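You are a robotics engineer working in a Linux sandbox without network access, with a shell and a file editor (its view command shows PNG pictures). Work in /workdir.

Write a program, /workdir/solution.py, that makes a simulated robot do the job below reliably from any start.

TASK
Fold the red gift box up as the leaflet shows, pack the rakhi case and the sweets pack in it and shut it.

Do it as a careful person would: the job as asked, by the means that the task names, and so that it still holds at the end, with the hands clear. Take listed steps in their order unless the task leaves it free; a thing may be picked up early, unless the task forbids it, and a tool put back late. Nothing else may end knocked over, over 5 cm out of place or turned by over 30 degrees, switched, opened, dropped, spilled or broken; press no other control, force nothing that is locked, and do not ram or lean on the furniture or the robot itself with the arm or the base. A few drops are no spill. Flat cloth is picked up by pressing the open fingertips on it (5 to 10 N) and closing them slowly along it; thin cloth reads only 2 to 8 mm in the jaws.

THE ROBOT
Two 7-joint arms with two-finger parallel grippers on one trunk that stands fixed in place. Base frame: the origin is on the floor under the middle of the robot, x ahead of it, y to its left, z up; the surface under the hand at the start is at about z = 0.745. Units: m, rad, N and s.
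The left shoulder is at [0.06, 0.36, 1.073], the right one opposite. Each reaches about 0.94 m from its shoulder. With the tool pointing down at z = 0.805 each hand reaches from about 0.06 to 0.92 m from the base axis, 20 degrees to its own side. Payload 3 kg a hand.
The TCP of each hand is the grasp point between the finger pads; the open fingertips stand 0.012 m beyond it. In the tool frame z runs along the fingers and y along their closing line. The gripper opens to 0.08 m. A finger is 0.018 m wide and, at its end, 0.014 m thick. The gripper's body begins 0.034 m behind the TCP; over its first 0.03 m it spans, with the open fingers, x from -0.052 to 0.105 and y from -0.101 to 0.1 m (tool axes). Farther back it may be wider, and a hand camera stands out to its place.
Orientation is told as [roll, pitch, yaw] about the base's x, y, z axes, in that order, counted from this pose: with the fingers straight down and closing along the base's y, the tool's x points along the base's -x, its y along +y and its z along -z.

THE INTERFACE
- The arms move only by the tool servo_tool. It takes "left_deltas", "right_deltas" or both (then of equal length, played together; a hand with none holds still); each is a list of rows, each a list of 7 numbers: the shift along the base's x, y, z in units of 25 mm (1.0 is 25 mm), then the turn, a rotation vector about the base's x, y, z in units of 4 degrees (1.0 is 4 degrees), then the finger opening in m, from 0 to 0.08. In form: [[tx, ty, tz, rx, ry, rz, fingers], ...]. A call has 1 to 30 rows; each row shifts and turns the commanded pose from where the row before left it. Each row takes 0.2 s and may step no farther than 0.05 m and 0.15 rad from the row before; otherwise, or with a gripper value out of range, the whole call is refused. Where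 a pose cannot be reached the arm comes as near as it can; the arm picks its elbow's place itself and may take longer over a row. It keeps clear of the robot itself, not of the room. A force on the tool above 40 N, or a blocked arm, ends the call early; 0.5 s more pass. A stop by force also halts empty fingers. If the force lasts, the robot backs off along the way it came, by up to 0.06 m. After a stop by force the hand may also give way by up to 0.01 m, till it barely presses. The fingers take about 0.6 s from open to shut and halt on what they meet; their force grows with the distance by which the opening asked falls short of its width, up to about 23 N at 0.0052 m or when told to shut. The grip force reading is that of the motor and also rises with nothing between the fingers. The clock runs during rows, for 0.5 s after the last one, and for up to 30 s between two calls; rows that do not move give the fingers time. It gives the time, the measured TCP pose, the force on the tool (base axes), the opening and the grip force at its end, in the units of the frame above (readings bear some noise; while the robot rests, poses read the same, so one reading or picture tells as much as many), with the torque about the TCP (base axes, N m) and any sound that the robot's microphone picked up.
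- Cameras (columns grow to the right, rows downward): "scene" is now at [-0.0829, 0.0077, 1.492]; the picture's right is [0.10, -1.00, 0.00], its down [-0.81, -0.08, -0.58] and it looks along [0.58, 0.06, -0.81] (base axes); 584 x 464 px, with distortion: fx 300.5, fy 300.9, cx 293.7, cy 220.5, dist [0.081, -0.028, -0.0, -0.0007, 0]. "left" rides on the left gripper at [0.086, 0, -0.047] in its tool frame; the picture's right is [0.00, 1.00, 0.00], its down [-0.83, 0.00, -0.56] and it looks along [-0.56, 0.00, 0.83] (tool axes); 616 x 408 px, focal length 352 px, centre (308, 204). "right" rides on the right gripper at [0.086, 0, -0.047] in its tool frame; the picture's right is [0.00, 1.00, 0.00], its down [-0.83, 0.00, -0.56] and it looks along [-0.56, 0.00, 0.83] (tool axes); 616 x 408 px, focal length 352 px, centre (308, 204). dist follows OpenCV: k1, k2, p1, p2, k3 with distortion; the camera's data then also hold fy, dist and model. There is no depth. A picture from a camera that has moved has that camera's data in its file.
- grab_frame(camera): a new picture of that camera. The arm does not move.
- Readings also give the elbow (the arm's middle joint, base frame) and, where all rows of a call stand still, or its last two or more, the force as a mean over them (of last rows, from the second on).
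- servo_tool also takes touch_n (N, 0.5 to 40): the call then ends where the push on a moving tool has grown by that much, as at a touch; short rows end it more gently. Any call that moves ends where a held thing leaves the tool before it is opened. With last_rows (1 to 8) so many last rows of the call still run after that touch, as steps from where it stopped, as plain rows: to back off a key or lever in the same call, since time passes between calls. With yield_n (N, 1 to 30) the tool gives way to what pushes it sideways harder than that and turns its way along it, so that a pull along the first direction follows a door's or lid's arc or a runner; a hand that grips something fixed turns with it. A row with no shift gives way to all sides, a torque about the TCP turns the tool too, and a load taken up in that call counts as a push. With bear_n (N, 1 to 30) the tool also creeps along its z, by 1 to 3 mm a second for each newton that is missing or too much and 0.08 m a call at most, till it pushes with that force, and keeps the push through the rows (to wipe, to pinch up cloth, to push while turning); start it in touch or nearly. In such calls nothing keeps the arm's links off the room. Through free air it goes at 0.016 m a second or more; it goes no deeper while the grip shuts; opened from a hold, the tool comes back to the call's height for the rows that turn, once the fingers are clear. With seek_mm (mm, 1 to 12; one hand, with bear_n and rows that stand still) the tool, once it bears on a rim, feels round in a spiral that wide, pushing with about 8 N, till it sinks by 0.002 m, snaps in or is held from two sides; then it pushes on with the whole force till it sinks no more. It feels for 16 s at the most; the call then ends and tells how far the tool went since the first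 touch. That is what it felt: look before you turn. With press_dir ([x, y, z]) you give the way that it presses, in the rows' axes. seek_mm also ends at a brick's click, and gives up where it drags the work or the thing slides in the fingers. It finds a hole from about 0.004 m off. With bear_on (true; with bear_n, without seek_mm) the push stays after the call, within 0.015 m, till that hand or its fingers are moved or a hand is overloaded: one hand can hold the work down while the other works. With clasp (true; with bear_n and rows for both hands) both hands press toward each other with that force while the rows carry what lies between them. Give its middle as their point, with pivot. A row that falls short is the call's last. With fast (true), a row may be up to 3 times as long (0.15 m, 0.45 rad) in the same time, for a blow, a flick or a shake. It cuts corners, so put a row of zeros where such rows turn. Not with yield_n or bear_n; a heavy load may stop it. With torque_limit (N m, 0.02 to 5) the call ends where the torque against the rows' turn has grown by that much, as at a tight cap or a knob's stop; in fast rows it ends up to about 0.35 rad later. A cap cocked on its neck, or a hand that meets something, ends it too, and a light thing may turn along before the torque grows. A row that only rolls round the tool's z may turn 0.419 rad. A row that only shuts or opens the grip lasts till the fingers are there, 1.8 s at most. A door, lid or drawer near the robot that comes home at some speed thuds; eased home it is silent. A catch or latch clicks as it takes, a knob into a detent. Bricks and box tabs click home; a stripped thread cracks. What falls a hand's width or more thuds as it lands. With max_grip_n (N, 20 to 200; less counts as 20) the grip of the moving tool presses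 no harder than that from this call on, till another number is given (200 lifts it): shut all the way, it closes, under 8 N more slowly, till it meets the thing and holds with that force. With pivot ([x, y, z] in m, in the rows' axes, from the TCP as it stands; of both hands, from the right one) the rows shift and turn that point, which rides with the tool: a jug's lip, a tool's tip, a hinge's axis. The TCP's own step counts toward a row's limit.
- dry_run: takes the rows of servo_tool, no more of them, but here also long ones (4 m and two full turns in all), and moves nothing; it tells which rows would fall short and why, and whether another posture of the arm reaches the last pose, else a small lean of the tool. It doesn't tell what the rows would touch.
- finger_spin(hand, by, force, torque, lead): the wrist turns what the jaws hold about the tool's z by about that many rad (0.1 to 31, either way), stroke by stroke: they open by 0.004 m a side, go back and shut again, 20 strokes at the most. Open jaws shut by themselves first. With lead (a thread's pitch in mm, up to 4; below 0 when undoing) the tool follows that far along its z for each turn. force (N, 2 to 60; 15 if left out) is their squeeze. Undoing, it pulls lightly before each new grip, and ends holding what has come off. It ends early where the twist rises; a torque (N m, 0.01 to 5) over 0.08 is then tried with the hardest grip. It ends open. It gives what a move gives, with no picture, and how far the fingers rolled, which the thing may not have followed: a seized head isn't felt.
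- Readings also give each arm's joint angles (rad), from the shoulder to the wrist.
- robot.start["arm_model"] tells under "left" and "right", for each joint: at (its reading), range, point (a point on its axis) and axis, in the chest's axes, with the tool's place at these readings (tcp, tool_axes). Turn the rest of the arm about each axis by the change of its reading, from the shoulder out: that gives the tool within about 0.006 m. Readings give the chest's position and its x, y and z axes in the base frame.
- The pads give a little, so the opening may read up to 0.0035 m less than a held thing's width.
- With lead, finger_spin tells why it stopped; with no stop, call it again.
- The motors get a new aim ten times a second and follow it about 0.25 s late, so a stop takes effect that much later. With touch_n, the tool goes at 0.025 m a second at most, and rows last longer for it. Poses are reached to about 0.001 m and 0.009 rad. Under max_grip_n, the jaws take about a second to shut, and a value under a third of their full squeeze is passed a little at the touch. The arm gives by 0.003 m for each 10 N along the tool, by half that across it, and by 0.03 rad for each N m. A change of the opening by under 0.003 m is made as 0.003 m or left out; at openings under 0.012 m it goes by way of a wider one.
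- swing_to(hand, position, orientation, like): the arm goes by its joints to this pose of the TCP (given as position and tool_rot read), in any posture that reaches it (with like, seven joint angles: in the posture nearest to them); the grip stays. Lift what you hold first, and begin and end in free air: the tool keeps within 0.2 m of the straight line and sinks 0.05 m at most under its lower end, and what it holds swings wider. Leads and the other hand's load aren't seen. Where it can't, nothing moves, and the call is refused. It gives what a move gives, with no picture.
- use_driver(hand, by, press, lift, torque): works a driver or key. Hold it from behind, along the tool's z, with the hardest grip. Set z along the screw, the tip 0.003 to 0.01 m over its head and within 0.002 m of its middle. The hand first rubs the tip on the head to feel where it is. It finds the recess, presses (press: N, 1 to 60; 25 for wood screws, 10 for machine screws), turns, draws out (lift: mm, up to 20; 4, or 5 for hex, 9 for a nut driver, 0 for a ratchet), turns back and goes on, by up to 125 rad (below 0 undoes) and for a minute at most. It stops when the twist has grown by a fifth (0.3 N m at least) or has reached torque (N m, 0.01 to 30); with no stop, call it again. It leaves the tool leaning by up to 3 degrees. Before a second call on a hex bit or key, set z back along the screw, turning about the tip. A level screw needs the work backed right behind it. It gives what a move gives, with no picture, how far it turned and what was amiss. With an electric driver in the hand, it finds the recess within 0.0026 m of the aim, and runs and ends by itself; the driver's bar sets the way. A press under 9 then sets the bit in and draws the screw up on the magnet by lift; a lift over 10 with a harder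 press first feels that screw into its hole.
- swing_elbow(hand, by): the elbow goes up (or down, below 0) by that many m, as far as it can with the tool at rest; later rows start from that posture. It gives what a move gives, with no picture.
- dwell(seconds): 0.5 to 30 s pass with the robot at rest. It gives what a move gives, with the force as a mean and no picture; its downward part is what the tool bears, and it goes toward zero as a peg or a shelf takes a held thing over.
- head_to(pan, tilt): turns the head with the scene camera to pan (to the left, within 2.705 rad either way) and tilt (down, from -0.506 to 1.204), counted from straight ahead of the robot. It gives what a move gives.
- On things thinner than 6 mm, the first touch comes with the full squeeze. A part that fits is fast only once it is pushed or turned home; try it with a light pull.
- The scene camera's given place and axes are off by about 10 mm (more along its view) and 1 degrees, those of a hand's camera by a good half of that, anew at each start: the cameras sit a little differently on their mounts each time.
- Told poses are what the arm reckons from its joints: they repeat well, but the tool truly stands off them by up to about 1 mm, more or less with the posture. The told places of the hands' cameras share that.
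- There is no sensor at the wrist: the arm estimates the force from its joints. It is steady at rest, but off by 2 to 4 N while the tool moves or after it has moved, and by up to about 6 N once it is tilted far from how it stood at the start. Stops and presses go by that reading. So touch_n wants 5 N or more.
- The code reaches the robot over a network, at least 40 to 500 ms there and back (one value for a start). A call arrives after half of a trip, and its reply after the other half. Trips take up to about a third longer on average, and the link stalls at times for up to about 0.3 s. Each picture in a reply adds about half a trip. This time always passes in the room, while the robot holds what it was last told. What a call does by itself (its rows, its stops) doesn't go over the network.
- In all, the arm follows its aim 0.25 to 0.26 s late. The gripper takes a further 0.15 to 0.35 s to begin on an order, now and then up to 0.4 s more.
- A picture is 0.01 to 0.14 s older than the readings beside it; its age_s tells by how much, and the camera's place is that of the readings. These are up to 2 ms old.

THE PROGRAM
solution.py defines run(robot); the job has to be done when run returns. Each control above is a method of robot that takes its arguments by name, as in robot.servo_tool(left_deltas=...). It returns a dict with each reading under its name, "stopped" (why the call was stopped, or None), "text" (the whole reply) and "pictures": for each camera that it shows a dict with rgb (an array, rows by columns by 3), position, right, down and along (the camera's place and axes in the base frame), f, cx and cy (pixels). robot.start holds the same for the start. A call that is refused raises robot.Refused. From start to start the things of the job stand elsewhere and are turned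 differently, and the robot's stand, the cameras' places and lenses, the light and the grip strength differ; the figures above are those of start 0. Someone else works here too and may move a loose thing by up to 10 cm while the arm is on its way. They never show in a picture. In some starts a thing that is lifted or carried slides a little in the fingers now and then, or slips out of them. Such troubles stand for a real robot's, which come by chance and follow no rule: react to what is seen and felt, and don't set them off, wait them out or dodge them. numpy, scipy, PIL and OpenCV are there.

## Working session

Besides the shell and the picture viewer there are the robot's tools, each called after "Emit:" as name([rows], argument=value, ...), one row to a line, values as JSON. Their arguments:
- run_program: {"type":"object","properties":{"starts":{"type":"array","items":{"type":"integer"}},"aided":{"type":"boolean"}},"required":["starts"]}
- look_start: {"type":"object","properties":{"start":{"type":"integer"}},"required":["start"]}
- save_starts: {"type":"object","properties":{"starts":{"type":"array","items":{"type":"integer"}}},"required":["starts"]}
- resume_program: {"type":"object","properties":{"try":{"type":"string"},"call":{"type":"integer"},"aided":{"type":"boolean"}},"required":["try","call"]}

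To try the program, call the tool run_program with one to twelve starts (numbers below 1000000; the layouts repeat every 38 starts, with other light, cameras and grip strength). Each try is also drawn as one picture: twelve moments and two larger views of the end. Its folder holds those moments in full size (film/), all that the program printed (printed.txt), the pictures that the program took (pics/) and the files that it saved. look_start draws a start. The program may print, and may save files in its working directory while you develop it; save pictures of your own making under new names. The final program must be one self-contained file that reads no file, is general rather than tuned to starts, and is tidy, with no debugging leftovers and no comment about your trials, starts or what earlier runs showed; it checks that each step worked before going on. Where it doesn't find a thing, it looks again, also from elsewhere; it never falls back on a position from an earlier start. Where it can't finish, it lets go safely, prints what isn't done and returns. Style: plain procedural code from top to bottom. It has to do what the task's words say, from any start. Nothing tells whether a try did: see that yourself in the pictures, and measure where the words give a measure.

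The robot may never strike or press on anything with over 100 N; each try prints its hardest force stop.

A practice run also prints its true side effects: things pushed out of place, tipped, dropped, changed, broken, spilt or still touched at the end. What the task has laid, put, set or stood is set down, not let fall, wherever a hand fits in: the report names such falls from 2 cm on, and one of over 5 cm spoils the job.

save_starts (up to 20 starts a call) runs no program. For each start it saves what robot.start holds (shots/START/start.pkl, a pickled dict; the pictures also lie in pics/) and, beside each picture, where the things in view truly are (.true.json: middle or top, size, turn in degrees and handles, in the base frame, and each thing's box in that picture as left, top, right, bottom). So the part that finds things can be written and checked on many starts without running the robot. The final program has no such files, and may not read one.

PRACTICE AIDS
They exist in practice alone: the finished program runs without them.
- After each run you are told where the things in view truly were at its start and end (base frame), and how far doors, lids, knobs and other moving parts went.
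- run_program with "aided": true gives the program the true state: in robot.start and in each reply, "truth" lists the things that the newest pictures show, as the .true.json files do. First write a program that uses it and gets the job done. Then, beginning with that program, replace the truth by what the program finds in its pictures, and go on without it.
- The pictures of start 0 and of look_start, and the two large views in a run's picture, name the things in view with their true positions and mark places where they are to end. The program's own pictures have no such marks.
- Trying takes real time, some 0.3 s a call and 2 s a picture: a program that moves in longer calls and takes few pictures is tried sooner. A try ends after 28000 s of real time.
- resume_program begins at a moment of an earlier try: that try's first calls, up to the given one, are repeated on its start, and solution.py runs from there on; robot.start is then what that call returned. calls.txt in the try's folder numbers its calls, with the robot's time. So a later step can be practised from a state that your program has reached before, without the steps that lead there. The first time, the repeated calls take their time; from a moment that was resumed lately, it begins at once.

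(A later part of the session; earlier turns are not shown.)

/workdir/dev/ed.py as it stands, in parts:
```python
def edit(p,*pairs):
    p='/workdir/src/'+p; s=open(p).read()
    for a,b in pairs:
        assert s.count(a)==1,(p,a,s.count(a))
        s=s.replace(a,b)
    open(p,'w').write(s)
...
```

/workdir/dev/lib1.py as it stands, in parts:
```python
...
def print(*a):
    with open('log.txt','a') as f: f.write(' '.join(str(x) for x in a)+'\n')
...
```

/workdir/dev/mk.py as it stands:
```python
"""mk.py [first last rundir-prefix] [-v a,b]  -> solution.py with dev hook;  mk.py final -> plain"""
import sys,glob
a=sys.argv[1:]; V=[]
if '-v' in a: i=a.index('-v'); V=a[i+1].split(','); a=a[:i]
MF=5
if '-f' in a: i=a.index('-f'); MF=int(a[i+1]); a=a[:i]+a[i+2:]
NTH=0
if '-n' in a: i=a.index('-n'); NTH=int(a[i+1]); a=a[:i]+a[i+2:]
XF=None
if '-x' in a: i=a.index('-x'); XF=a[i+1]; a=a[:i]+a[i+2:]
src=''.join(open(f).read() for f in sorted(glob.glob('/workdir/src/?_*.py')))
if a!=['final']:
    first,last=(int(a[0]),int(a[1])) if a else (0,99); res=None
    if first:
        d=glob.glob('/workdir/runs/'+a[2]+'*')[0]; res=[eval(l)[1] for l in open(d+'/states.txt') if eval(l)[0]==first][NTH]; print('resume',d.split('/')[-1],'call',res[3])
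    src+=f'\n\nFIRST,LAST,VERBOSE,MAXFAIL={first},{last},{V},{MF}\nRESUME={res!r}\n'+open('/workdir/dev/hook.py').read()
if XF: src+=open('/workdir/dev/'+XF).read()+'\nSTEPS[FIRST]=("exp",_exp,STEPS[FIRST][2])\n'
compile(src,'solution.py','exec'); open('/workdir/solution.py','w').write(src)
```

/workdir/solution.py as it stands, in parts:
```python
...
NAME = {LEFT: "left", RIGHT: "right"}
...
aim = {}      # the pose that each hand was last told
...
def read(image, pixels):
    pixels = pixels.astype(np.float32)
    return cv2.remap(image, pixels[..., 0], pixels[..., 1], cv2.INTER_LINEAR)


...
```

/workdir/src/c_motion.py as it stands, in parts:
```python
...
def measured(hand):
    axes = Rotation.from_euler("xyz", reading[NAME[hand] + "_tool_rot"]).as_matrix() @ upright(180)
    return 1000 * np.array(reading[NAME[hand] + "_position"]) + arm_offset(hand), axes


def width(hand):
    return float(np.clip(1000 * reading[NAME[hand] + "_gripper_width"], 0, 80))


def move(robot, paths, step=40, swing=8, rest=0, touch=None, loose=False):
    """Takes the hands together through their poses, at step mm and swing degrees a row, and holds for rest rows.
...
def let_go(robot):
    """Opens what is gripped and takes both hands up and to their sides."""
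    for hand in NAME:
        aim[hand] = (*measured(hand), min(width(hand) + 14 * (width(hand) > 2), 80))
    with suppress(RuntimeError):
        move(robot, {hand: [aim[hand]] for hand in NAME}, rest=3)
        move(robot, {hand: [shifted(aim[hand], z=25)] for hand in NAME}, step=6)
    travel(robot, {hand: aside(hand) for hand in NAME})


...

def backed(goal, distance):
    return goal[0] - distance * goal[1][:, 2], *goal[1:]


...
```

```bash
cd /workdir && cat src/b_vision.py
```

```text
# ---------------------------------------------------------------- seeing

def make_view(name, picture):
    """A picture with its colours balanced on the pale table, and how red each pixel is."""
    rgb = picture["rgb"].astype(np.float32) + 4
    if name not in white:
        pixels = rgb.reshape(-1, 3)
        pale = pixels[(pixels.min(1) > 0.65 * pixels.max(1)) & (pixels.max(1) > 70) & (pixels.max(1) < 250)]
        white[name] = np.median(pale / pale[:, 1:2], axis=0)
    rgb /= white[name]
    red, green, blue = cv2.split(rgb)
    tint = cv2.GaussianBlur(green - blue, (0, 0), 1.0)
    redness = np.maximum(red - green - 1.3 * np.abs(tint), 0)
    return dict(picture, name=name, rgb=rgb, redness=redness, purity=cv2.GaussianBlur(redness / (red + 6), (0, 0), 0.7),
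                place=1000 * np.array(picture["position"]), rows=rgb.shape[0] - (4 if name == "scene" else 80),
                axes=np.column_stack([picture["right"], picture["down"], picture["along"]]))


def snap(robot, name):
    return make_view(name, robot.grab_frame(camera=name)["pictures"][name])


def camera_pose(view, state):
    offset = np.array([state[view["name"], i] for i in range(9)])
    return view["place"] + view["axes"] @ offset[:3] + offset[6:], view["axes"] @ turn(offset[3:6], 1)


def project(view, state, points):
    place, axes = camera_pose(view, state)
    local = (points - place) @ axes
    flat = local[..., :2] / np.maximum(local[..., 2:], 1)
    if "dist" in view:
        k1, k2, p1, p2, k3 = view["dist"]
        x, y = np.moveaxis(np.clip(flat, -1.6, 1.6), -1, 0)
        r = x * x + y * y
        radial = 1 + r * (k1 + r * (k2 + r * k3))
        flat = np.stack([x * radial + 2 * p1 * x * y + p2 * (r + 2 * x * x),
                         y * radial + p1 * (r + 2 * y * y) + 2 * p2 * x * y], axis=-1)
    return flat * (view["f"], view.get("fy", view["f"])) + (view["cx"], view["cy"])


def in_view(view, pixels):
    return (pixels > 3).all(-1) & (pixels < (view["rgb"].shape[1] - 4, view["rows"])).all(-1)


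def read(image, pixels):
    pixels = pixels.astype(np.float32)
    return cv2.remap(image, pixels[..., 0], pixels[..., 1], cv2.INTER_LINEAR)


def outline_marks():
    """Points along the rims of both faces of all panels: panel, place, direction, way out, face, is it a cut edge."""
    marks = []
    for index, (parent, outline, creases) in enumerate(PANELS.values()):
        for edge, (start, end) in enumerate(zip(outline, np.roll(outline, -1, axis=0))):
            length = np.linalg.norm(end - start)
            along = (end - start) / length
            count = max(1, int(length / 6))
            for distance in (np.arange(count) + 0.5) * length / count:
                for face in (-1, 1):
                    marks.append((index, (*(start + along * distance), CARD / 2 * (1 + face)), (*along, 0),
                                  (along[1], -along[0], 0), (0, 0, face), edge not in creases))
    return [np.array(column) for column in zip(*marks)]


MARK_PANEL, MARK_PLACE, MARK_ALONG, MARK_OUT, MARK_FACE, MARK_CUT = outline_marks()


def panel_frames(state):
    """The turn and the shift that take each panel from the flat blank to its place in the base frame."""
    frames = {}
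    for name, (parent, outline, _) in PANELS.items():
        if parent is None:
            axes, rock = turn(Z, state["yaw"]), turn(X, -state["rocked"] * state["back wall"])
            frames[name] = axes @ rock, (state["x"], state["y"], TABLE) + axes @ (BACK_CREASE - rock @ BACK_CREASE)
            continue
        crease = np.append(outline[1] - outline[0], 0)
        hinge = np.append(outline[0], CARD / 2)
        fold = turn(crease / np.linalg.norm(crease), state[name])
        axes, shift = frames[parent]
        frames[name] = axes @ fold, shift + axes @ (hinge - fold @ hinge)
    return np.array([axes for axes, _ in frames.values()]), np.array([shift for _, shift in frames.values()])


def placed(frames, marks, vectors=None):
    """Marks, or vectors that belong to them, in the base frame."""
    panel = MARK_PANEL[marks]
    turned = np.einsum("nij,nj->ni", frames[0][panel], (MARK_PLACE if vectors is None else vectors)[marks])
    return turned + frames[1][panel] if vectors is None else turned


def first_hit(frames, eye, points):
    """Where the rays from the eye through the points first meet the card, as a share of the way to each point."""
    nearest = np.full(len(points), np.inf)
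    for (_, outline, _), axes, shift in zip(PANELS.values(), *frames):
        start, rays = (eye - shift) @ axes, (points - eye) @ axes
        share = ((CARD if start[2] > CARD / 2 else 0) - start[2]) / (rays[:, 2] + 1e-9)
        edges = np.roll(outline, -1, axis=0) - outline
        offsets = (start[:2] + share[:, None] * rays[:, :2])[:, None] - outline
        inside = (edges[:, 0] * offsets[..., 1] - edges[:, 1] * offsets[..., 0] > -1e-6).all(1)
        nearest = np.where(inside & (share > 0), np.minimum(nearest, share), nearest)
    return nearest


def visible_marks(view, state, parts, stripes):
    """The marks at which red has to end in this view, their pixels, and the way out of the red there.

    Red ends at the box's silhouette and, with stripes, also where a brown cut edge faces the camera."""
    frames = panel_frames(state)
    eye = camera_pose(view, state)[0]
    marks = np.flatnonzero(np.isin(MARK_PANEL, [list(PANELS).index(name) for name in parts]))
    points = placed(frames, marks)
    sight = (eye - points) / np.linalg.norm(eye - points, axis=1, keepdims=True)
    marks = marks[((placed(frames, marks, MARK_FACE) * sight).sum(1) > 0.1) & in_view(view, project(view, state, points))]
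    points, out = placed(frames, marks), placed(frames, marks, MARK_OUT)
    distance = np.linalg.norm(eye - points, axis=1)
    sight = (eye - points) / distance[:, None]
    across = np.cross(sight, placed(frames, marks, MARK_ALONG))
    across *= np.sign((across * out).sum(1, keepdims=True)) / np.linalg.norm(across, axis=1, keepdims=True)
    pixel_size = distance / view["f"]
    beside = points + across * (2 + 2 * pixel_size)[:, None]
    behind = first_hit(frames, eye, beside)
    stripe = stripes & MARK_CUT[marks] & (CARD * (out * sight).sum(1) > 1.6 * pixel_size) & (behind > 1 + 3 / distance)
    keep = (first_hit(frames, eye, points) > 1 - 1 / distance) & (np.isinf(behind) | stripe)
    pixels = project(view, state, points[keep])
    along = project(view, state, (points + placed(frames, marks, MARK_ALONG))[keep]) - pixels
    normal = along[:, ::-1] * (1, -1) / np.linalg.norm(along, axis=1, keepdims=True)
    normal *= np.sign((normal * (project(view, state, beside[keep]) - pixels)).sum(1, keepdims=True))
    return marks[keep], pixels, normal


def red_ends(view, pixels, normal, reach):
    """How far out along each normal the red ends, within reach pixels (nan where it does not)."""
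    if len(pixels) == 0:
        return np.zeros(0)
    steps = np.arange(-reach - 2.5, reach + 2.6, 0.5)
    line = pixels[:, None] + steps[:, None] * normal[:, None]
    redness, purity = read(view["redness"], line), read(view["purity"], line)
    drop = redness[:, 2:-6] + redness[:, 3:-5] - redness[:, 5:-3] - redness[:, 6:-2]
    real = (purity[:, :-8] > 0.3) & (np.minimum(purity[:, 8:], purity[:, 6:-2]) < 0.62 * purity[:, :-8])
    real &= in_view(view, line[:, 4:-4])
    peak = (real & (drop > 0))[:, 1:-1] & (drop[:, 1:-1] >= drop[:, :-2]) & (drop[:, 1:-1] > drop[:, 2:])
    steps = steps[5:-5]
    best = np.argmax(peak * drop[:, 1:-1] / (1 + (steps / reach) ** 2), axis=1)
    rows = np.arange(len(pixels))
    before, top, after = (drop[rows, best + i] for i in range(3))
    found = steps[best] + 0.25 * (before - after) / np.minimum(before - 2 * top + after, -1e-3)
    return np.where(peak[rows, best], found, np.nan)


def agreement(views, state, parts=PANELS, reach=2.0):
    """How many of the expected edge points the pictures bear out, and how many there are."""
    found = np.concatenate([red_ends(view, *visible_marks(view, state, parts, True)[1:], reach) for view in views])
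    return np.nansum(np.maximum(1 - 0.5 * (found / reach) ** 2, 0)), len(found)


def fit(views, state, free, parts=PANELS, reaches=(10, 5, 3, 2)):
    """Changes the free values (name: how far it may be off) till the model's edges lie on those in the pictures."""
    start, spread = np.array([state[key] for key in free]), np.array(list(free.values()))

    def with_change(change):
        return {**state, **dict(zip(free, start + change * spread))}

    def misses(change, matches, scale):
        trial = with_change(change)
        frames = panel_frames(trial)
        miss = np.concatenate([((project(view, trial, placed(frames, marks)) - target) * normal).sum(1)
                               for view, marks, target, normal in matches])
        return np.concatenate([0.5 * miss / np.sqrt(np.sqrt(1 + (miss / scale) ** 2)), change])

    change = np.zeros(len(free))
    for reach in reaches:
        matches = []
        for view in views:
            marks, pixels, normal = visible_marks(view, with_change(change), parts, reach <= 3)
            found = red_ends(view, pixels, normal, reach)
            ok = np.isfinite(found)
            matches.append((view, marks[ok], pixels[ok] + found[ok, None] * normal[ok], normal[ok]))
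        change = least_squares(misses, change, args=(matches, reach / 5), diff_step=None, max_nfev=8).x
    return with_change(change)


def search(views, state, parts, shift, angle):
    """The place and turn of the box, within shift and angle, at which most of it falls on red."""
    frames = panel_frames({**state, "x": 0, "y": 0, "yaw": 0})
    marks = np.flatnonzero(np.isin(MARK_PANEL, [list(PANELS).index(name) for name in parts]))[::7]
    points = placed(frames, marks) - 3 * placed(frames, marks, MARK_OUT)
    while shift > 8:
        blur = [cv2.GaussianBlur((view["purity"] > 0.3).astype(np.float32), (0, 0), shift / (60 if view["name"] == "scene" else 25) + 0.5)
                for view in views]
        steps = np.linspace(-shift, shift, 25)
        grid = np.stack(np.meshgrid(state["x"] + steps, state["y"] + steps, [0]), axis=-1).reshape(-1, 1, 3)
        best = -1, None
        for yaw in state["yaw"] + np.linspace(-angle, angle, 31 if angle > 60 else 11):
            score = sum(read(red, project(view, state, grid + points @ turn(Z, yaw).T)).mean(1) for view, red in zip(views, blur))
            if score.max() > best[0]:
                best = score.max(), {"x": grid[score.argmax(), 0, 0], "y": grid[score.argmax(), 0, 1], "yaw": wrapped(yaw)}
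        state = {**state, **best[1]}
        shift, angle = shift / 7, min(angle / 3, 14)
    return state


def with_children(*names):
    family = list(names)
    for name, (parent, _, _) in PANELS.items():
        if parent in family and name not in family:
            family.append(name)
    return family


def span(crease, low, high):
    """The shapes to try for a crease that stands somewhere between two angles."""
    return [{crease: angle} for angle in np.arange(low, high + 1, 1.0 if crease in ("back wall", "lid") else 2.5)]


def spans(parts, low, high):
    return [span(name, low, high) for name in PANELS if name.endswith(parts)]


def scan(views, state, shapes):
    """The state with that one of the shapes, refined, which the pictures bear out best."""
    creases = list(shapes[0])
    parts = creases if "side" in creases[0] else with_children(*creases)
    scores = [agreement(views, {**state, **shape}, parts) for shape in shapes]
    best = shapes[int(np.argmax([found - 0.3 * expected for found, expected in scores]))]
    return fit(views, {**state, **best}, dict.fromkeys(creases, 3.0), parts, reaches=(3, 2))


def locate(views, state, changed):
    """Fits the box's pose and angles; changed lists the shapes to try for each part that has been worked.

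    Returns the share of the expected edges that are seen, and the new state."""
    if state["rocked"]:
        changed = [shapes for shapes in changed if "back wall" not in shapes[0]]
    unsure = with_children(*(crease for shapes in changed for crease in shapes[0]))
    free = {**POSE, "back wall": 3.0} if state["rocked"] else POSE
    state = fit(views, state, free, [name for name in PANELS if name not in unsure], reaches=(14, 7, 3))
    for shapes in changed:
        state = scan(views, state, shapes)
    bent = {name: 1.5 for name in PANELS if state[name] != 0}
    state = fit(views, state, {**POSE, **bent}, reaches=(3, 2))
    found, expected = agreement(views, state)
    return found / max(expected, 90), state


def mount_errors(*cameras):
    """How far each camera may be shifted and turned on its mount, and how far its arm may stand off its readings."""
    return {(camera, i): (6.0, 0.6, 1.0)[i // 3] * (2 if camera == "scene" else 1) for camera in cameras for i in range(9)}


def find_blank(view):
    """The flat blank's rough pose in the head's picture, or None. Its ends look much alike, so both are tried."""
    first = search([view], {**known, "x": 520.0, "y": 0.0, "yaw": 0.0}, PANELS, 320, 180)
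    lid_end = 126 * unit(first["yaw"] + 90)
    second = {**first, "x": first["x"] + lid_end[0], "y": first["y"] + lid_end[1], "yaw": wrapped(first["yaw"] + 180)}
    fits = [fit([view], search([view], state, PANELS, 50, 14), {**POSE, **mount_errors("scene")}, reaches=(6, 4, 3, 2))
            for state in (first, second)]
    scores = [agreement([view], state, reach=1.5) for state in fits]
    best = int(scores[1][0] > scores[0][0])
    return fits[best] if scores[best][0] > max(0.6 * scores[best][1], 80) else None


def find_table_edge(view):
    """The x of the table's near edge: the farthest sharp line that runs across in front of the robot."""
    xs, ys = np.arange(150, 470, 2.0), np.arange(-380, 380, 8.0)
    shade = np.log(view["rgb"][..., 1])
    strength = np.zeros(len(xs) - 3)
    for slope in np.linspace(-0.06, 0.06, 25):
        points = np.stack(np.broadcast_arrays(xs[:, None] + slope * ys, ys, TABLE), axis=-1)
        strip = read(shade, project(view, known, points))
        strength = np.maximum(strength, np.percentile(np.abs(strip[3:] - strip[:-3]), 40, axis=1))
    lines = np.flatnonzero(strength > 0.07)
    if len(lines) == 0:
        return None
    near = max(lines[-1] - 4, 0)
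    return xs[near + np.argmax(strength[near:])] + 3


def on_plane(view, pixels, height):
    """Where the rays through these pixels meet the level plane at this height over the table."""
    flat = (np.array(pixels, float) - (view["cx"], view["cy"])) / (view["f"], view.get("fy", view["f"]))
    if "dist" in view:
        flat = cv2.undistortPoints(flat[:, None], np.eye(3), np.array(view["dist"]))[:, 0]
    place, axes = camera_pose(view, known)
    rays = np.column_stack([flat, np.ones(len(flat))]) @ axes.T
    return place + rays * (TABLE + height - place[2]) / rays[:, 2:]


def find_pack(view, name, base=0.0):
    """x, y and the direction of the long side of a pack that lies flat at this height, or None."""
    red, green, blue = cv2.split(np.log(cv2.GaussianBlur(view["rgb"], (0, 0), 0.6)))
    tint = np.minimum((blue - green) / 0.27, (red - green) / 0.15) if name == "rakhi case" else \
        np.minimum((green - red) / 0.25, (green - blue) / 0.1)
    glare = green > np.percentile(green, 50) - 0.35
    colour = cv2.morphologyEx(((tint > 1) | (glare & (tint > 0.35))).astype(np.uint8), cv2.MORPH_CLOSE, np.ones((5, 5), np.uint8))
    blobs = cv2.findContours(colour, cv2.RETR_EXTERNAL, cv2.CHAIN_APPROX_SIMPLE)[0]
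    length, width, height = PACKS[name]
    corners = np.array([(a * length / 2, b * width / 2, c) for a in (-1, 1) for b in (-1, 1) for c in (0, height)])

    def misfit(pose, seen):
        pixels = project(view, known, corners @ turn(Z, pose[2]).T + (pose[0], pose[1], TABLE + base))
        hull = cv2.convexHull(pixels.astype(np.float32))
        common = cv2.intersectConvexConvex(hull, seen)[0]
        return 1 - common / (cv2.contourArea(hull) + cv2.contourArea(seen) - common)

    for blob in sorted(blobs, key=cv2.contourArea, reverse=True)[:3]:
        if cv2.contourArea(blob) < 40:
            break
        cells = (blob.reshape(-1, 1, 2) + 0.5 * np.array([(1, 0), (-1, 0), (0, 1), (0, -1)])).reshape(-1, 2)
        seen = cv2.convexHull(cells.astype(np.float32))
        middle = cv2.minAreaRect(on_plane(view, seen[:, 0], base + height / 2)[:, :2].astype(np.float32))[0]
        guess = np.array(min(((*middle, angle) for angle in range(0, 180, 6)), key=lambda pose: misfit(pose, seen)))
        best = minimize(misfit, guess, args=(seen,), method="Nelder-Mead",
                        options={"initial_simplex": guess + 4 * np.vstack([np.zeros(3), np.eye(3)]), "xatol": 0.05})
        if best.fun < (0.38 if view["name"] == "scene" else 0.2):
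            return best.x
    return None
```

```bash
cd /workdir && cat dev/hook.py dev/s.sh dev/lg.sh; ls runs | tail -12; tail -12 solution.py
```

```text
# ======== dev hook
import time as _time, inspect as _ins
np.set_printoptions(suppress=True,precision=1,linewidth=200)
def log(*a):
    with open('log.txt','a') as f: f.write(' '.join(str(x) for x in a)+'\n')
_SH={'left side':'LS','right side':'RS','left front ear':'LFE','right front ear':'RFE','left back ear':'LBE','right back ear':'RBE','front wall':'FW','wall top':'WT','inner wall':'IW','back wall':'BW','lid':'LID','left wing':'LW','right wing':'RW','flap':'FL'}
_T={}; _N=[0]; _last={}; _seen={}
def _take(r):
    t=r.get('truth')
    if t is None: return
    for x in (t['things'] if isinstance(t,dict) else t):
        n=x['name'].replace('red gift box ','').replace('lid wing','wing').replace('lid flap','flap'); _T[n]=x; _seen[n]=_N[0]
class _Rb:
    def __init__(s,r): s.r=r; s.start=r.start; s.Refused=r.Refused
    def __getattr__(s,n):
        def f(**k):
            r=getattr(s.r,n)(**k); _N[0]+=1; _take(r)
            if n not in ('grab_frame','dry_run'):
                if r.get('stopped'): log('   STOP #%d'%_N[0],_who(),r['stopped'][:80],*[np.round(r[h+'_joint angles'],2).tolist() for h in ('left','right')])
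                for l in r['text'].split('\n'):
                    if l.split(':')[0] not in s.start and not any(w in l for w in ('mean','still pressing','stops so far','joints allow','stopped in row','hardest press')): log('   NOTE #%d'%_N[0],_who(),l[:200],*([np.round(r[h+'_joint angles'],2).tolist() for h in ('left','right')] if 'leant' in l else []))
            return r
        return f
def _who(): return '<'.join([f.function for f in _ins.stack(0) if not f.function.startswith('_') and f.function not in ('f','move','run','<module>','<lambda>','<listcomp>')][:2])
def _true():
    ch=[]
    for n,s in _SH.items():
        if n in _T and abs(_T[n]['now']-_last.get(n,0))>1.5: ch.append('%s=%.0f'%(s,_T[n]['now'])); _last[n]=_T[n]['now']
    return ' '.join(ch)
def _perr():
    b=_T.get('red gift box')
    if not b: return ''
    c=panel_frames(known)[1][0]
    return 'box(%.0f,%.0f,%.0f) err(%.1f,%.1f,%.1f)'%(known['x'],known['y'],known['yaw'],c[0]-1000*b['centre'][0],c[1]-1000*b['centre'][1],wrapped(known['yaw']-b['yaw']))+(' TILT%d'%b['tilt'] if b['tilt'] else '')
_move=move
def move(robot,paths,**k):
    try: return _move(robot,paths,**k)
    finally:
        w=_who()
        w=w.replace('glide<','')
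        if w.split('<')[0] in VERBOSE and not w.startswith('travel'):
            o=''
            for h in paths:
                p,R=measured(h); o+=' %s%s F%s w%.1f'%(NAME[h][0],in_box(p+TIP*R[:,2]),np.array(reading[NAME[h]+'_force'])@turn(Z,known['yaw']),width(h))
            log('  #%d'%_N[0],w.split('<')[0],o,_true())
def _elb(h):
    e=1000*np.array(reading[NAME[h]+'_elbow']); p,R=measured(h); d=(p-207*R[:,2])[:2]-(60,-360*h); d/=np.linalg.norm(d)
    return -h*(d[0]*(e[1]+360*h)-d[1]*(e[0]-60))
_travel=travel
def travel(robot,goals):
    try: return _travel(robot,goals)
    finally:
        if 'travel' in VERBOSE or max(abs(_elb(h)) for h in goals)>110: log('  #%d elbow'%_N[0],_who(),' '.join('%s out=%.0f q=%s'%(NAME[h][0],_elb(h),np.array(reading[NAME[h]+'_joint angles'])) for h in goals))
_settle=settle_elbow
def settle_elbow(robot,hand):
    q=np.array(reading[NAME[hand]+'_joint angles']); t=reading['time_s']; a=aim[hand][0]; _settle(robot,hand)
    if 'settle' in VERBOSE and t!=reading['time_s']: log('  #%d settle'%_N[0],NAME[hand],q,np.array(reading[NAME[hand]+'_joint angles']),'%.1fs'%(reading['time_s']-t),aim[hand][0]-a)
_locate=locate
def locate(views,state,changed):
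    t=_time.time(); r,st=_locate(views,state,changed); changed=[c for x in changed for c in x[0]]; keep=dict(known); known.update(st)
    log('#%d t=%.0f'%(_N[0],reading['time_s']),_who().split('<')[-1],'ok=%.2f'%r,_perr(),' '.join('%s=%.0f'%(s,known[n])+('/%.0f'%_T[n]['now'] if n in _T and _N[0]-_seen[n]<3 else '') for n,s in _SH.items() if n in changed or (n in _T and _N[0]-_seen[n]<3 and abs(_T[n]['now']-known[n])>7)),'%.1fs'%(_time.time()-t)); known.update(keep); return r,st
_glance=glance
def glance(robot,hand,*a,**k):
    b=np.array([known[x] for x in POSE]); _glance(robot,hand,*a,**k); d=np.array([known[x] for x in POSE])-b
    if abs(d).max()>1.2 or 'glance' in VERBOSE: log('  #%d glance'%_N[0],NAME[hand],d,_perr())
_find_pack=find_pack
def find_pack(view,name,*a,**k):
    p=_find_pack(view,name,*a,**k); t=_T.get(name)
    if p is None or 'pack' in VERBOSE: log('  #%d pack'%_N[0],view['name'],name,p,(p[:2]-1000*np.array(t['centre'][:2])) if t and p is not None else '')
    return p
_run=run
_recover=recover
def recover(robot,step,shapes):
    if FAILS[0]>=MAXFAIL: raise SystemExit
    try: return _recover(robot,step.fn,shapes)
    except Exception as e: log('FAIL in recover #%d'%_N[0],repr(e)[:200]); FAILS[0]+=1; raise
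FAILS=[0]
def run(robot):
    rb=_Rb(robot); _take(robot.start); all_steps=list(STEPS); begun=set()
    def wrap(i,fn):
        def _g(r):
            if RESUME and i==FIRST and i not in begun:
                known.update(RESUME[0]); white.update({k:np.array(v) for k,v in RESUME[1].items()}); aim.update({h:(np.array(a[0]),np.array(a[1]),a[2]) for h,a in RESUME[2].items()}); _N[0]=RESUME[3]
            begun.add(i)
            log('== step',i,fn.__name__,'t=%.0f call=%d'%(reading['time_s'],_N[0]),_true())
            with open('states.txt','a') as f: f.write(repr((i,({k:(None if v is None else float(v)) for k,v in known.items()},{k:v.tolist() for k,v in white.items()},{h:(a[0].tolist(),a[1].tolist(),float(a[2])) for h,a in aim.items()},_N[0])))+'\n')
            if i>LAST: raise SystemExit
            try: return fn(r)
            except Exception as e: log('FAIL #%d'%_N[0],repr(e)[:200]); FAILS[0]+=1; raise
        _g.fn=fn
        return _g
    STEPS[:]=[(n,wrap(i,f),sh) for i,(n,f,sh) in enumerate(all_steps+[('end',lambda r:None,[])])][FIRST:]
    try:
        if 'left_position' not in robot.start: rb.start=robot.dwell(seconds=0.5)
        _run(rb)
    except SystemExit: pass
    log('END t=%.0f'%reading['time_s'],_perr(),' '.join('%s=%.0f'%(s,_T[n]['now']) for n,s in _SH.items() if n in _T),'edge',known.get('edge'))

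def from_truth(robot,pose_too=True):
    for c in CAMERAS: robot.grab_frame(camera=c)
    b=_T['red gift box']
    if pose_too: known.update(x=1000*b['centre'][0],y=1000*b['centre'][1],yaw=b['yaw'])
    for n in _SH:
        if n in _T: known[n]=_T[n]['now']
    reading.update(robot.dwell(seconds=0.5))
    for h in NAME: aim[h]=(*measured(h),width(h) if width(h)>0.5 else 0)
def show(tag,*hands):
    for h in hands:
        p,R=measured(h); log('  ',tag,NAME[h][0],'tip',in_box(p+TIP*R[:,2]),'off',(p-aim[h][0])@turn(Z,known['yaw']),'F',np.array(reading[NAME[h]+'_force'])@turn(Z,known['yaw']),'w%.1f'%width(h),'q',np.array(reading[NAME[h]+'_joint angles']),_true())
# summary of last run (or $1): only trouble lines
cd /workdir; date; n=$(ls runs | tail -1 | cut -c1-3); for d in runs/${1:-$n}_*; do echo "## $d"; sed -E 's/  +/ /g; s/\[ /[/g' $d/log.txt | grep -E 'FAIL|STOP|NOTE|END|ok=0.[0-6]' | grep -v 'click, click' | grep -v 'as was as' | cut -c1-${2:-200}; done
cd /workdir; date; n=$(ls runs | tail -1 | cut -c1-3); for d in runs/${2:-$n}_*; do echo "##### $d"; sed -E 's/  +/ /g; s/\[ /[/g' $d/log.txt | cut -c1-${1:-220}; cat $d/printed.txt | head -20; done
070_start3
070_start5
071_start22
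072_start22
073_start10
073_start13
073_start16
073_start22
073_start3
073_start31
073_start36
073_start7
        p,R=measured(h); log('  ',tag,NAME[h][0],'tip',in_box(p+TIP*R[:,2]),'off',(p-aim[h][0])@turn(Z,known['yaw']),'F',np.array(reading[NAME[h]+'_force'])@turn(Z,known['yaw']),'w%.1f'%width(h),'q',np.array(reading[NAME[h]+'_joint angles']),_true())

def _exp(robot):
    global FRONT_SQUEEZE
    if not known.get('did'):
        known['did']=1
        crease_front(robot); full=FRONT_SQUEEZE; FRONT_SQUEEZE=full[:3]
        roll_over(robot); FRONT_SQUEEZE=full
        raise RuntimeError('deliberate')
    roll_front(robot)

STEPS[FIRST]=("exp",_exp,STEPS[FIRST][2])
```

Emit:
resume_program(try="073_start13", call=246, aided=true)

```text
start 13: the program crashed; ended at 572 s after 49 calls; force stops 1, the hardest at 40 N; side effects: post box right side is still touched; picture: runs/074_start13/film.png
truly, at the start (base frame, m): red gift box middle [0.454, 0.104, 0.746], turned -123.0 degrees; rakhi case middle [0.498, 0.309, 0.754], turned -154.0 degrees; red gift box inside top [0.455, 0.103, 0.748], turned -123.0 degrees; sweets pack middle [0.445, -0.211, 0.754], turned 101.0 degrees; red gift box right lid wing middle [0.567, -0.082, 0.746], turned to 0.0 degrees (shut 90.0, open 0.0); orange t-shirt middle [0.671, 0.455, 0.777], its own corners (two of the hem, then the upper outer ends) [[0.592, 0.45, 0.746], [0.664, 0.458, 0.746], [0.72, 0.356, 0.746], [0.616, 0.532, 0.746]], the middle of its top edge [0.755, 0.432, 0.75], 20% lying open; red gift box right back ear middle [0.48, -0.037, 0.746], turned to 0.0 degrees (shut 90.0, open 0.0); red gift box lid middle [0.616, -0.002, 0.746], turned to 0.0 degrees (shut 90.0, open 0.0); red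 gift box lid flap middle [0.691, -0.05, 0.746], turned to 0.0 degrees (shut 90.0, open 0.0); red gift box back wall middle [0.537, 0.049, 0.746], turned to -0.0 degrees (shut 90.0, open 0.0); red gift box left front ear middle [0.425, 0.246, 0.746], turned to -0.0 degrees (shut 90.0, open 0.0); red gift box left side middle [0.51, 0.191, 0.746], turned to 0.0 degrees (shut 90.0, open 0.0); red gift box right side middle [0.397, 0.016, 0.746], turned to 0.0 degrees (shut 90.0, open 0.0); red gift box left lid wing middle [0.669, 0.076, 0.746], turned to 0.0 degrees (shut 90.0, open 0.0); red gift box left back ear middle [0.593, 0.137, 0.746], turned to 0.0 degrees (shut 90.0, open 0.0); red gift box front wall middle [0.37, 0.158, 0.746], turned to -0.0 degrees (shut 90.0, open 0.0)
truly, at the end (base frame, m): red gift box middle [0.473, -0.035, 0.747], turned -74.0 degrees; rakhi case middle [0.438, 0.375, 0.754], turned -180.0 degrees; red gift box inside top [0.474, -0.035, 0.748], turned -74.0 degrees; sweets pack middle [0.439, -0.374, 0.754], turned 0.0 degrees; red gift box right side middle [0.497, -0.122, 0.768], turned to 67.6 degrees (shut 90.0, open 0.0); red gift box right back ear middle [0.562, -0.079, 0.777], turned to 87.3 degrees (shut 90.0, open 0.0); red gift box right front ear middle [0.416, -0.118, 0.778], turned to 83.4 degrees (shut 90.0, open 0.0); red gift box front wall middle [0.385, -0.06, 0.764], turned to 49.8 degrees (shut 90.0, open 0.0); red gift box inner wall middle [0.388, -0.059, 0.803], turned to 30.8 degrees (shut 90.0, open 0.0); red gift box back wall middle [0.568, -0.008, 0.747], turned to 0.0 degrees (shut 90.0, open 0.0); red gift box wall top middle [0.372, -0.064, 0.785], turned to 55.6 degrees (shut 90.0, open 0.0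); red gift box left front ear middle [0.382, 0.003, 0.777], turned to 83.1 degrees (shut 90.0, open 0.0); red gift box left back ear middle [0.527, 0.047, 0.776], turned to 86.1 degrees (shut 90.0, open 0.0); red gift box left side middle [0.448, 0.05, 0.768], turned to 71.4 degrees (shut 90.0, open 0.0); red gift box right lid wing middle [0.687, -0.072, 0.747], turned to 1.1 degrees (shut 90.0, open 0.0); red gift box lid middle [0.658, 0.018, 0.747], turned to 0.0 degrees (shut 90.0, open 0.0)
truly, parts that move: red gift box right lid wing turns from 90 (shut) to 0 (open) degrees: 0 at the start, 0 to 1.6 on the way, 1.1 at the end; red gift box right back ear turns from 90 (shut) to 0 (open) degrees: 0 at the start, -40.3 to 155.4 on the way, 87.3 at the end; red gift box lid turns from 90 (shut) to 0 (open) degrees: 0 at the start, -0.4 to 0.9 on the way, 0 at the end; red gift box lid flap turns from 90 (shut) to 0 (open) degrees: 0 at the start, 0 to 0 on the way, 0 at the end; red gift box back wall turns from 90 (shut) to 0 (open) degrees: -0 at the start, -1.3 to 5.6 on the way, 0 at the end; red gift box left front ear turns from 90 (shut) to 0 (open) degrees: -0 at the start, -36.8 to 148.1 on the way, 83.1 at the end; red gift box left side turns from 90 (shut) to 0 (open) degrees: 0 at the start, 0 to 148.6 on the way, 71.4 at the end; red gift box right side turns from 90 (shut) to 0 (open) degrees: 0 at the start, 0 to 149.5 on the way, 67.6 at the end
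Trouble while exp: deliberate.
Traceback (most recent call last):
  File "solution.py", line 1440, in run
    _run(rb)
    ~~~~^^^^
  File "solution.py", line 1329, in run
    recover(robot, step, shapes)
    ~~~~~~~^^^^^^^^^^^^^^^^^^^^^
  File "solution.py", line 1420, in recover
    try: return _recover(robot,step.fn,shapes)
                ~~~~~~~~^^^^^^^^^^^^^^^^^^^^^^
  File "solution.py", line 1299, in recover
    bring_back(robot)
    ~~~~~~~~~~^^^^^^^
  File "solution.py", line 1287, in bring_back
    slide(robot, (side,), (0, 0), work_place(), wrapped(-90 - known["yaw"]))
    ^^^^^
NameError: name 'slide' is not defined. Did you mean: 'side'?
```

```bash
cd /workdir && ls runs/073_start13 | head -20; grep -rn "def slide" --include=*.py . | head; bash dev/lg.sh 170; python3 -c "import pyflakes" 2>&1; ls -la . src dev | head -100
```

```text
calls.txt
film
film.png
log.txt
pics
printed.txt
solution.py
states.txt
./runs/073_start16/solution.py:779:def slide(robot, hands, centre, goal, angle):
./runs/053_start16/solution.py:688:def slide(robot, hands, centre, goal, angle):
./runs/065_start28/solution.py:737:def slide(robot, hands, centre, goal, angle):
./runs/070_start17/solution.py:756:def slide(robot, hands, centre, goal, angle):
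./runs/054_start16/solution.py:705:def slide(robot, hands, centre, goal, angle):
./runs/056_start28/solution.py:705:def slide(robot, hands, centre, goal, angle):
./runs/058_start28/solution.py:730:def slide(robot, hands, centre, goal, angle):
./runs/071_start22/solution.py:756:def slide(robot, hands, centre, goal, angle):
./runs/062_start28/solution.py:737:def slide(robot, hands, centre, goal, angle):
./runs/070_start22/solution.py:756:def slide(robot, hands, centre, goal, angle):
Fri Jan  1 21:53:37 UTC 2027
##### runs/074_start13
== step 5 _exp t=478 call=246 LS=89 RS=89 LFE=83 RFE=83 LBE=87 RBE=88
 #251 press l[-59.9 -138. 2.6] F[-6.3 1.5 26. ] w32.6 
 #257 jaws r[54.7 72.8 21.9] F[0.5 -3. 0.5] w2.7 
 #264 jaws r[54.9 74. 21.8] F[0.1 0.1 1.3] w18.7 FW=13
#268 t=514 survey ok=0.83 box(453,11,-93) err(0.5,-1.1,0.3) FW=14/13 WT=0/1 IW=0/0 1.0s
 #273 press l[-57.5 85.6 4.1] F[-0.7 -2.9 20.4] w79.6 
 #275 glance right [-1.9 -0.2 -0. ] box(451,11,-93) err(-0.8,-1.1,0.3)
 #276 roll_over r[60.4 -222.3 22.1] F[0.7 -0.4 -0.5] w40.1 
 #278 roll_over r[60.1 -72.2 29.4] F[1.2 1.9 7.7] w40.5 LS=91 LFE=92 RFE=92 FW=91 WT=98 IW=43
 #279 roll_over r[59.7 -69.4 10.7] F[0.3 2.3 4.3] w40.5 LFE=90 RFE=90 IW=57
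 #280 roll_over r[60.2 -66.5 8.6] F[0.7 3. 3.5] w35.0 
 #281 roll_over r[59.5 -64.7 8.5] F[-0. 2.7 3.4] w28.2 IW=60
FAIL #283 RuntimeError('deliberate')
 NOTE #286 glide<travel heard: thud
#289 t=558 survey ok=0.13 box(453,28,-94) err(-19.0,61.9,-19.5) LS=65/71 RS=65/72 FW=60/50 WT=60/56 IW=0/31 1.2s
#289 t=558 survey ok=0.82 box(474,-34,-74) err(2.4,-0.0,-0.3) LS=72/71 RS=67/72 FW=48/50 WT=44/56 IW=44/31 1.1s
 #291 glance right [-1.4 -0.1 0. ] box(473,-34,-74) err(1.0,-0.2,-0.3)
 #295 jaws r[87.1 0.2 12.9] F[-1.2 -0.8 0.3] w3.1 LS=71 RS=68 LFE=83 RFE=83 FW=50 WT=56 IW=31
FAIL in recover #295 NameError("name 'slide' is not defined")
Trouble while exp: deliberate.
Traceback (most recent call last):
  File "solution.py", line 1440, in run
    _run(rb)
    ~~~~^^^^
  File "solution.py", line 1329, in run
    recover(robot, step, shapes)
    ~~~~~~~^^^^^^^^^^^^^^^^^^^^^
  File "solution.py", line 1420, in recover
    try: return _recover(robot,step.fn,shapes)
                ~~~~~~~~^^^^^^^^^^^^^^^^^^^^^^
  File "solution.py", line 1299, in recover
    bring_back(robot)
    ~~~~~~~~~~^^^^^^^
  File "solution.py", line 1287, in bring_back
    slide(robot, (side,), (0, 0), work_place(), wrapped(-90 - known["yaw"]))
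Traceback (most recent call last):
  File "<string>", line 1, in <module>
    import pyflakes
ModuleNotFoundError: No module named 'pyflakes'
.:
total 104
drwxr-xr-x  8 agent agent  4096 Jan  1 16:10 .
drwxr-xr-x 22 root  root   4096 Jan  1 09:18 ..
drwxr-xr-x  2 agent agent  4096 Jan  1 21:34 dev
drwxr-xr-x  2 agent agent  4096 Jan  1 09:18 pics
drwxr-xr-x 88 agent agent  4096 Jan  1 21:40 runs
drwxr-xr-x 40 agent agent  4096 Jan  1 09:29 shots
-rw-r--r--  1 agent agent 73329 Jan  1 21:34 solution.py
drwxr-xr-x  2 agent agent  4096 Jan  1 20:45 src
drwxr-xr-x  3 agent agent  4096 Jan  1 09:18 start0

dev:
total 220
drwxr-xr-x 2 agent agent 4096 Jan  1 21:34 .
drwxr-xr-x 8 agent agent 4096 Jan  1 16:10 ..
-rw-r--r-- 1 agent agent  125 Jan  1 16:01 callat.sh
-rw-r--r-- 1 agent agent  773 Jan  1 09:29 e1.py
-rw-r--r-- 1 agent agent 1297 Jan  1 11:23 e10.py
-rw-r--r-- 1 agent agent  437 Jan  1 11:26 e11.py
-rw-r--r-- 1 agent agent  310 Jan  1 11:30 e12.py
-rw-r--r-- 1 agent agent 1200 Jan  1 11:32 e13.py
-rw-r--r-- 1 agent agent  459 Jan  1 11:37 e14.py
-rw-r--r-- 1 agent agent  349 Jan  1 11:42 e15.py
-rw-r--r-- 1 agent agent  176 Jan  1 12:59 e16.py
-rw-r--r-- 1 agent agent  798 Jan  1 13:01 e17.py
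-rw-r--r-- 1 agent agent  676 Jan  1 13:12 e18.py
-rw-r--r-- 1 agent agent  700 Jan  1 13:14 e19.py
-rw-r--r-- 1 agent agent 1841 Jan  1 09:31 e2.py
-rw-r--r-- 1 agent agent  446 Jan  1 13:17 e20.py
-rw-r--r-- 1 agent agent  840 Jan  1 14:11 e21.py
-rw-r--r-- 1 agent agent  349 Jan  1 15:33 e22.py
-rw-r--r-- 1 agent agent  560 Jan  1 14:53 e23.py
-rw-r--r-- 1 agent agent  812 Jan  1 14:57 e24.py
-rw-r--r-- 1 agent agent  756 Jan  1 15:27 e25.py
-rw-r--r-- 1 agent agent  243 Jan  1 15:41 e26.py
-rw-r--r-- 1 agent agent   83 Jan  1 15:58 e27.py
-rw-r--r-- 1 agent agent  856 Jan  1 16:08 e28.py
-rw-r--r-- 1 agent agent 2020 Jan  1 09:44 e3.py
-rw-r--r-- 1 agent agent 2212 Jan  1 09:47 e4.py
-rw-r--r-- 1 agent agent 1976 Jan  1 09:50 e5.py
-rw-r--r-- 1 agent agent 1263 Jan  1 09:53 e6.py
-rw-r--r-- 1 agent agent 1442 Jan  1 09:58 e7.py
-rw-r--r-- 1 agent agent 1427 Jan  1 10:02 e8.py
-rw-r--r-- 1 agent agent 1228 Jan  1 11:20 e9.py
-rw-r--r-- 1 agent agent  329 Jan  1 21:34 ed.py
-rw-r--r-- 1 agent agent 4713 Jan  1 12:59 f1.py
-rw-r--r-- 1 agent agent 5908 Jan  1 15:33 f2.py
-rw-r--r-- 1 agent agent 2321 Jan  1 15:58 f3.py
-rw-r--r-- 1 agent agent  551 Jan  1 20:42 fk.py
-rw-r--r-- 1 agent agent 1138 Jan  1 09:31 geo.py
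-rw-r--r-- 1 agent agent 6822 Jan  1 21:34 hook.py
-rw-r--r-- 1 agent agent  199 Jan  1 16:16 lg.sh
-rw-r--r-- 1 agent agent  821 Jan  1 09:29 lib0.py
-rw-r--r-- 1 agent agent 5919 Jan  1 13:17 lib1.py
-rw-r--r-- 1 agent agent 1040 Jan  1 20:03 mk.py
-rw-r--r-- 1 agent agent  365 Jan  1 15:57 mont.py
-rw-r--r-- 1 agent agent  937 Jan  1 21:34 off.py
-rw-r--r-- 1 agent agent 1365 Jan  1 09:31 ortho.py
-rw-r--r-- 1 agent agent  304 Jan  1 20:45 s.sh
-rw-r--r-- 1 agent agent  111 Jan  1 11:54 sh2.sh
-rw-r--r-- 1 agent agent   92 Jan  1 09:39 show.sh
-rw-r--r-- 1 agent agent  275 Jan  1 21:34 x1.py
-rw-r--r-- 1 agent agent 2649 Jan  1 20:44 x2.py

src:
total 80
drwxr-xr-x 2 agent agent  4096 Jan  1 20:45 .
drwxr-xr-x 8 agent agent  4096 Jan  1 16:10 ..
-rw-r--r-- 1 agent agent  5441 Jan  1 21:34 a_head.py
-rw-r--r-- 1 agent agent 16876 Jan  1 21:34 b_vision.py
-rw-r--r-- 1 agent agent 11744 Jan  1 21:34 c_motion.py
-rw-r--r-- 1 agent agent 27385 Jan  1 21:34 d_steps.py
-rw-r--r-- 1 agent agent  2842 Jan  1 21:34 e_run.py
```

```bash
cd /workdir && sed -n 770,800p runs/073_start16/solution.py; cat dev/ed.py; cat dev/off.py; git --version; python3 - <<'E'
import ast,glob
def names(f):
    return {n.name for n in ast.parse(open(f).read()).body if isinstance(n,ast.FunctionDef)}
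print(names('runs/073_start16/solution.py')-names('solution.py'))
E
```

```text
                break
            pick(robot, hand, name, place)
            if carry(robot, hand, name, [over(*spot, PACK_GRIP + 8, 180)]):
                move(robot, {hand: [shifted(aim[hand], z=-8)]}, step=4, touch=8)
            jaws(robot, hand, 80)
        else:
            raise RuntimeError(f"the {name} cannot be moved out of the way")


def slide(robot, hands, centre, goal, angle):
    """Moves hands that hold the box so that this point of it comes to goal while it turns by an angle."""
    start = in_base(*centre, 0)
    shift = np.append(goal - start[:2], 0)
    shares = np.linspace(0, 1, int(max(abs(angle) / 3, np.linalg.norm(shift) / 12)) + 2)[1:]
    move(robot, {hand: [(start + share * shift + turn(Z, share * angle) @ (aim[hand][0] - start),
                         turn(Z, share * angle) @ aim[hand][1], aim[hand][2]) for share in shares] for hand in hands}, rest=2)
    known["yaw"] = wrapped(known["yaw"] + angle)
    known["x"], known["y"] = goal - (turn(Z, known["yaw"]) @ (*centre, 0))[:2]


def work_place(yaw=-90):
    """Where the floor's middle is to lie. Once the front is locked, the lid lies away (yaw -90) or to the right (-180)."""
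    if yaw == -180:
        return np.array([max(known["edge"] + 125, 440), 60])
    return np.array([max(known["edge"] + 90, 400) if known["front wall"] > 84 else max(known["edge"] + 165, 460), 0])


def in_place(shift, angle):
    return abs(wrapped(known["yaw"] + 90)) < angle and np.linalg.norm((known["x"], known["y"]) - work_place()) < shift


def edit(p,*pairs):
    p='/workdir/src/'+p; s=open(p).read()
    for a,b in pairs:
        assert s.count(a)==1,(p,a,s.count(a))
        s=s.replace(a,b)
    open(p,'w').write(s)
def between(p,a,b,new):
    p='/workdir/src/'+p; s=open(p).read(); i=s.index(a); j=s.index(b,i) if b else len(s); open(p,'w').write(s[:i]+new+s[j:])
import sys,json,glob,time,os
exec(open('/workdir/src/a_head.py').read()+open('/workdir/src/b_vision.py').read())
np.set_printoptions(precision=2,suppress=True)
def forget():
    white.clear(); known.clear(); known.update({n:0.0 for n in PANELS},x=0.0,y=0.0,yaw=0.0,rocked=0); known.update({(c,i):0.0 for c in CAMERAS for i in range(9)})
def loadv(p):
    c=json.load(open(p+'.json')); c['rgb']=cv2.imread(p+'.png')[:,:,::-1]; return make_view(p.split('_')[-1],c)
def views_of(d): return [loadv(p[:-4]) for p in sorted(glob.glob(d+'/pics/*.png'))]
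def overlay(v,st,parts=PANELS,k=2,reach=2):
    im=cv2.resize(np.clip(v['rgb'][:,:,::-1],0,255).astype(np.uint8),None,fx=k,fy=k,interpolation=cv2.INTER_CUBIC)
    m,px,n=visible_marks(v,st,parts,True); f=red_ends(v,px,n,reach)
    for p,x in zip(px,f): cv2.circle(im,tuple(int(round(a)) for a in (p+0.5)*k-0.5),1 if k<2 else 2,(0,255,0) if np.isfinite(x) else (255,120,0),-1)
    return im
{'lies_in_tray', 'pack', 'slide'}bash: git: command not found
```

View /workdir/runs/074_start13/film.png

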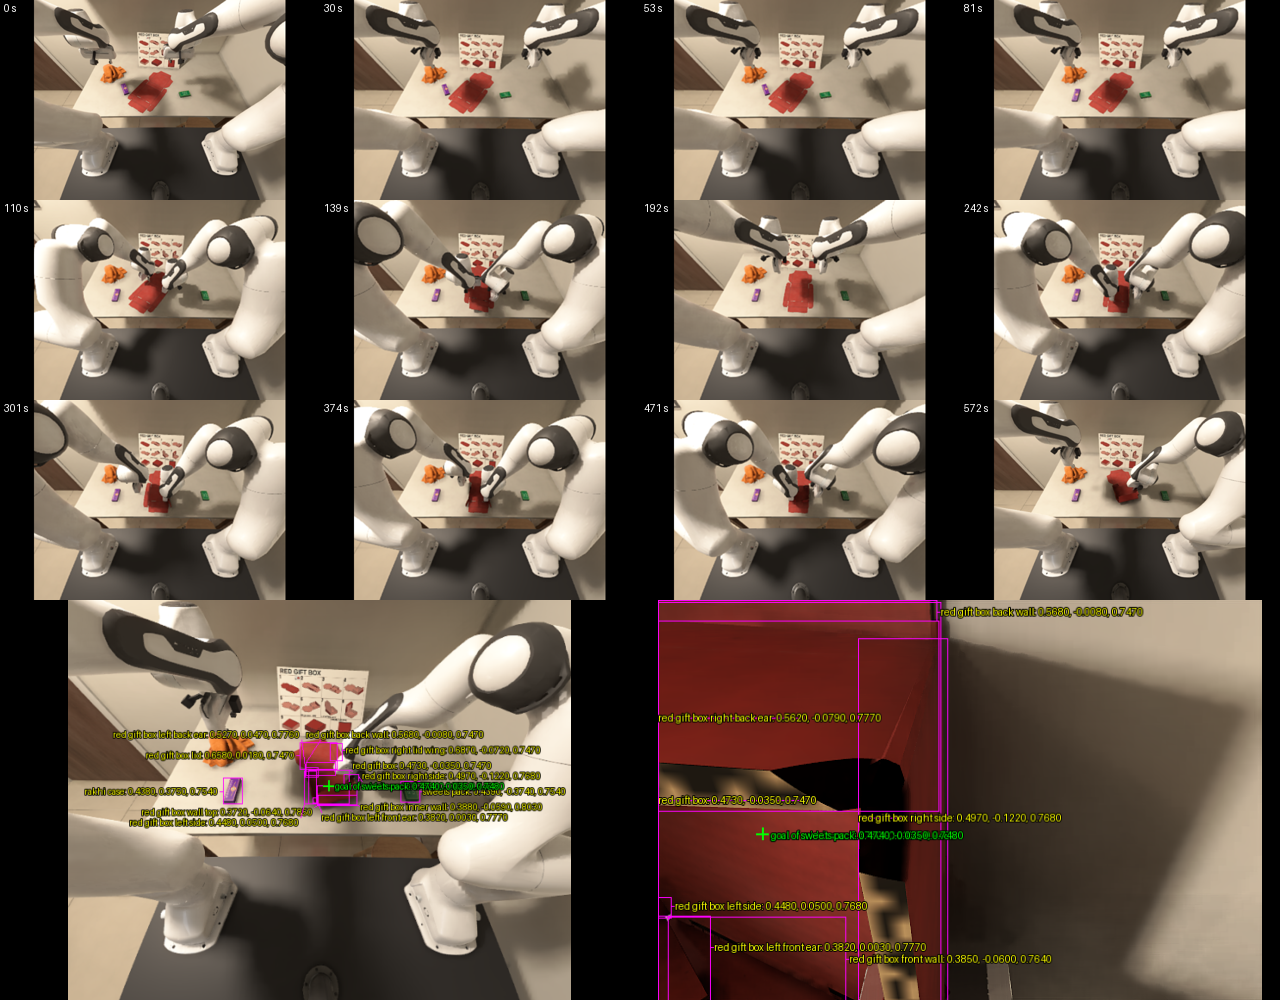

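```bash
cd /workdir && python3 - <<'E'
exec(open('dev/ed.py').read())
old=open('runs/073_start16/solution.py').read()
sl=old[old.index('def slide(robot'):old.index('def work_place')]
edit('c_motion.py',('def backed(goal, distance):',sl+'def backed(goal, distance):'),
('''        aim[hand] = (*measured(hand), min(width(hand) + 14 * (width(hand) > 2), 80))
    with suppress(RuntimeError):
        move(robot, {hand: [aim[hand]] for hand in NAME}, rest=3)
''','''        aim[hand] = (*measured(hand), min(width(hand) + (14 if width(hand) < 12 else 50) * (width(hand) > 2), 80))
    with suppress(RuntimeError):
        move(robot, {hand: [aim[hand]] for hand in NAME}, rest=3, loose=True)
'''))
s=open('dev/mk.py').read()
s=s.replace("compile(src,","""import symtable,builtins,ast
def _undef(src):
    t=symtable.symtable(src,'s','exec'); top={x.get_name() for x in t.get_symbols() if x.is_assigned() or x.is_imported() or x.is_namespace()}; used=set()
    def w(t):
        for x in t.get_symbols():
            if x.is_referenced() and x.is_global(): used.add(x.get_name())
        for c in t.get_children(): w(c)
    w(t); used|={x.get_name() for x in t.get_symbols() if x.is_referenced()}
    bad=used-top-set(dir(builtins)); assert not bad,bad
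    if a==['final']: print('unused:',top-used)
_undef(src)
import shutil,time; shutil.copytree('/workdir/src','/workdir/dev/bak/'+time.strftime('%d_%H%M%S'),dirs_exist_ok=True)
compile(src,""")
open('dev/mk.py','w').write(s)
E
python3 dev/mk.py final; python3 dev/mk.py 5 5 073_start13 -x x1.py -v roll_over,press,jaws
```

```text
unused: {'run', 'Y'}
resume 073_start13 call 246
```

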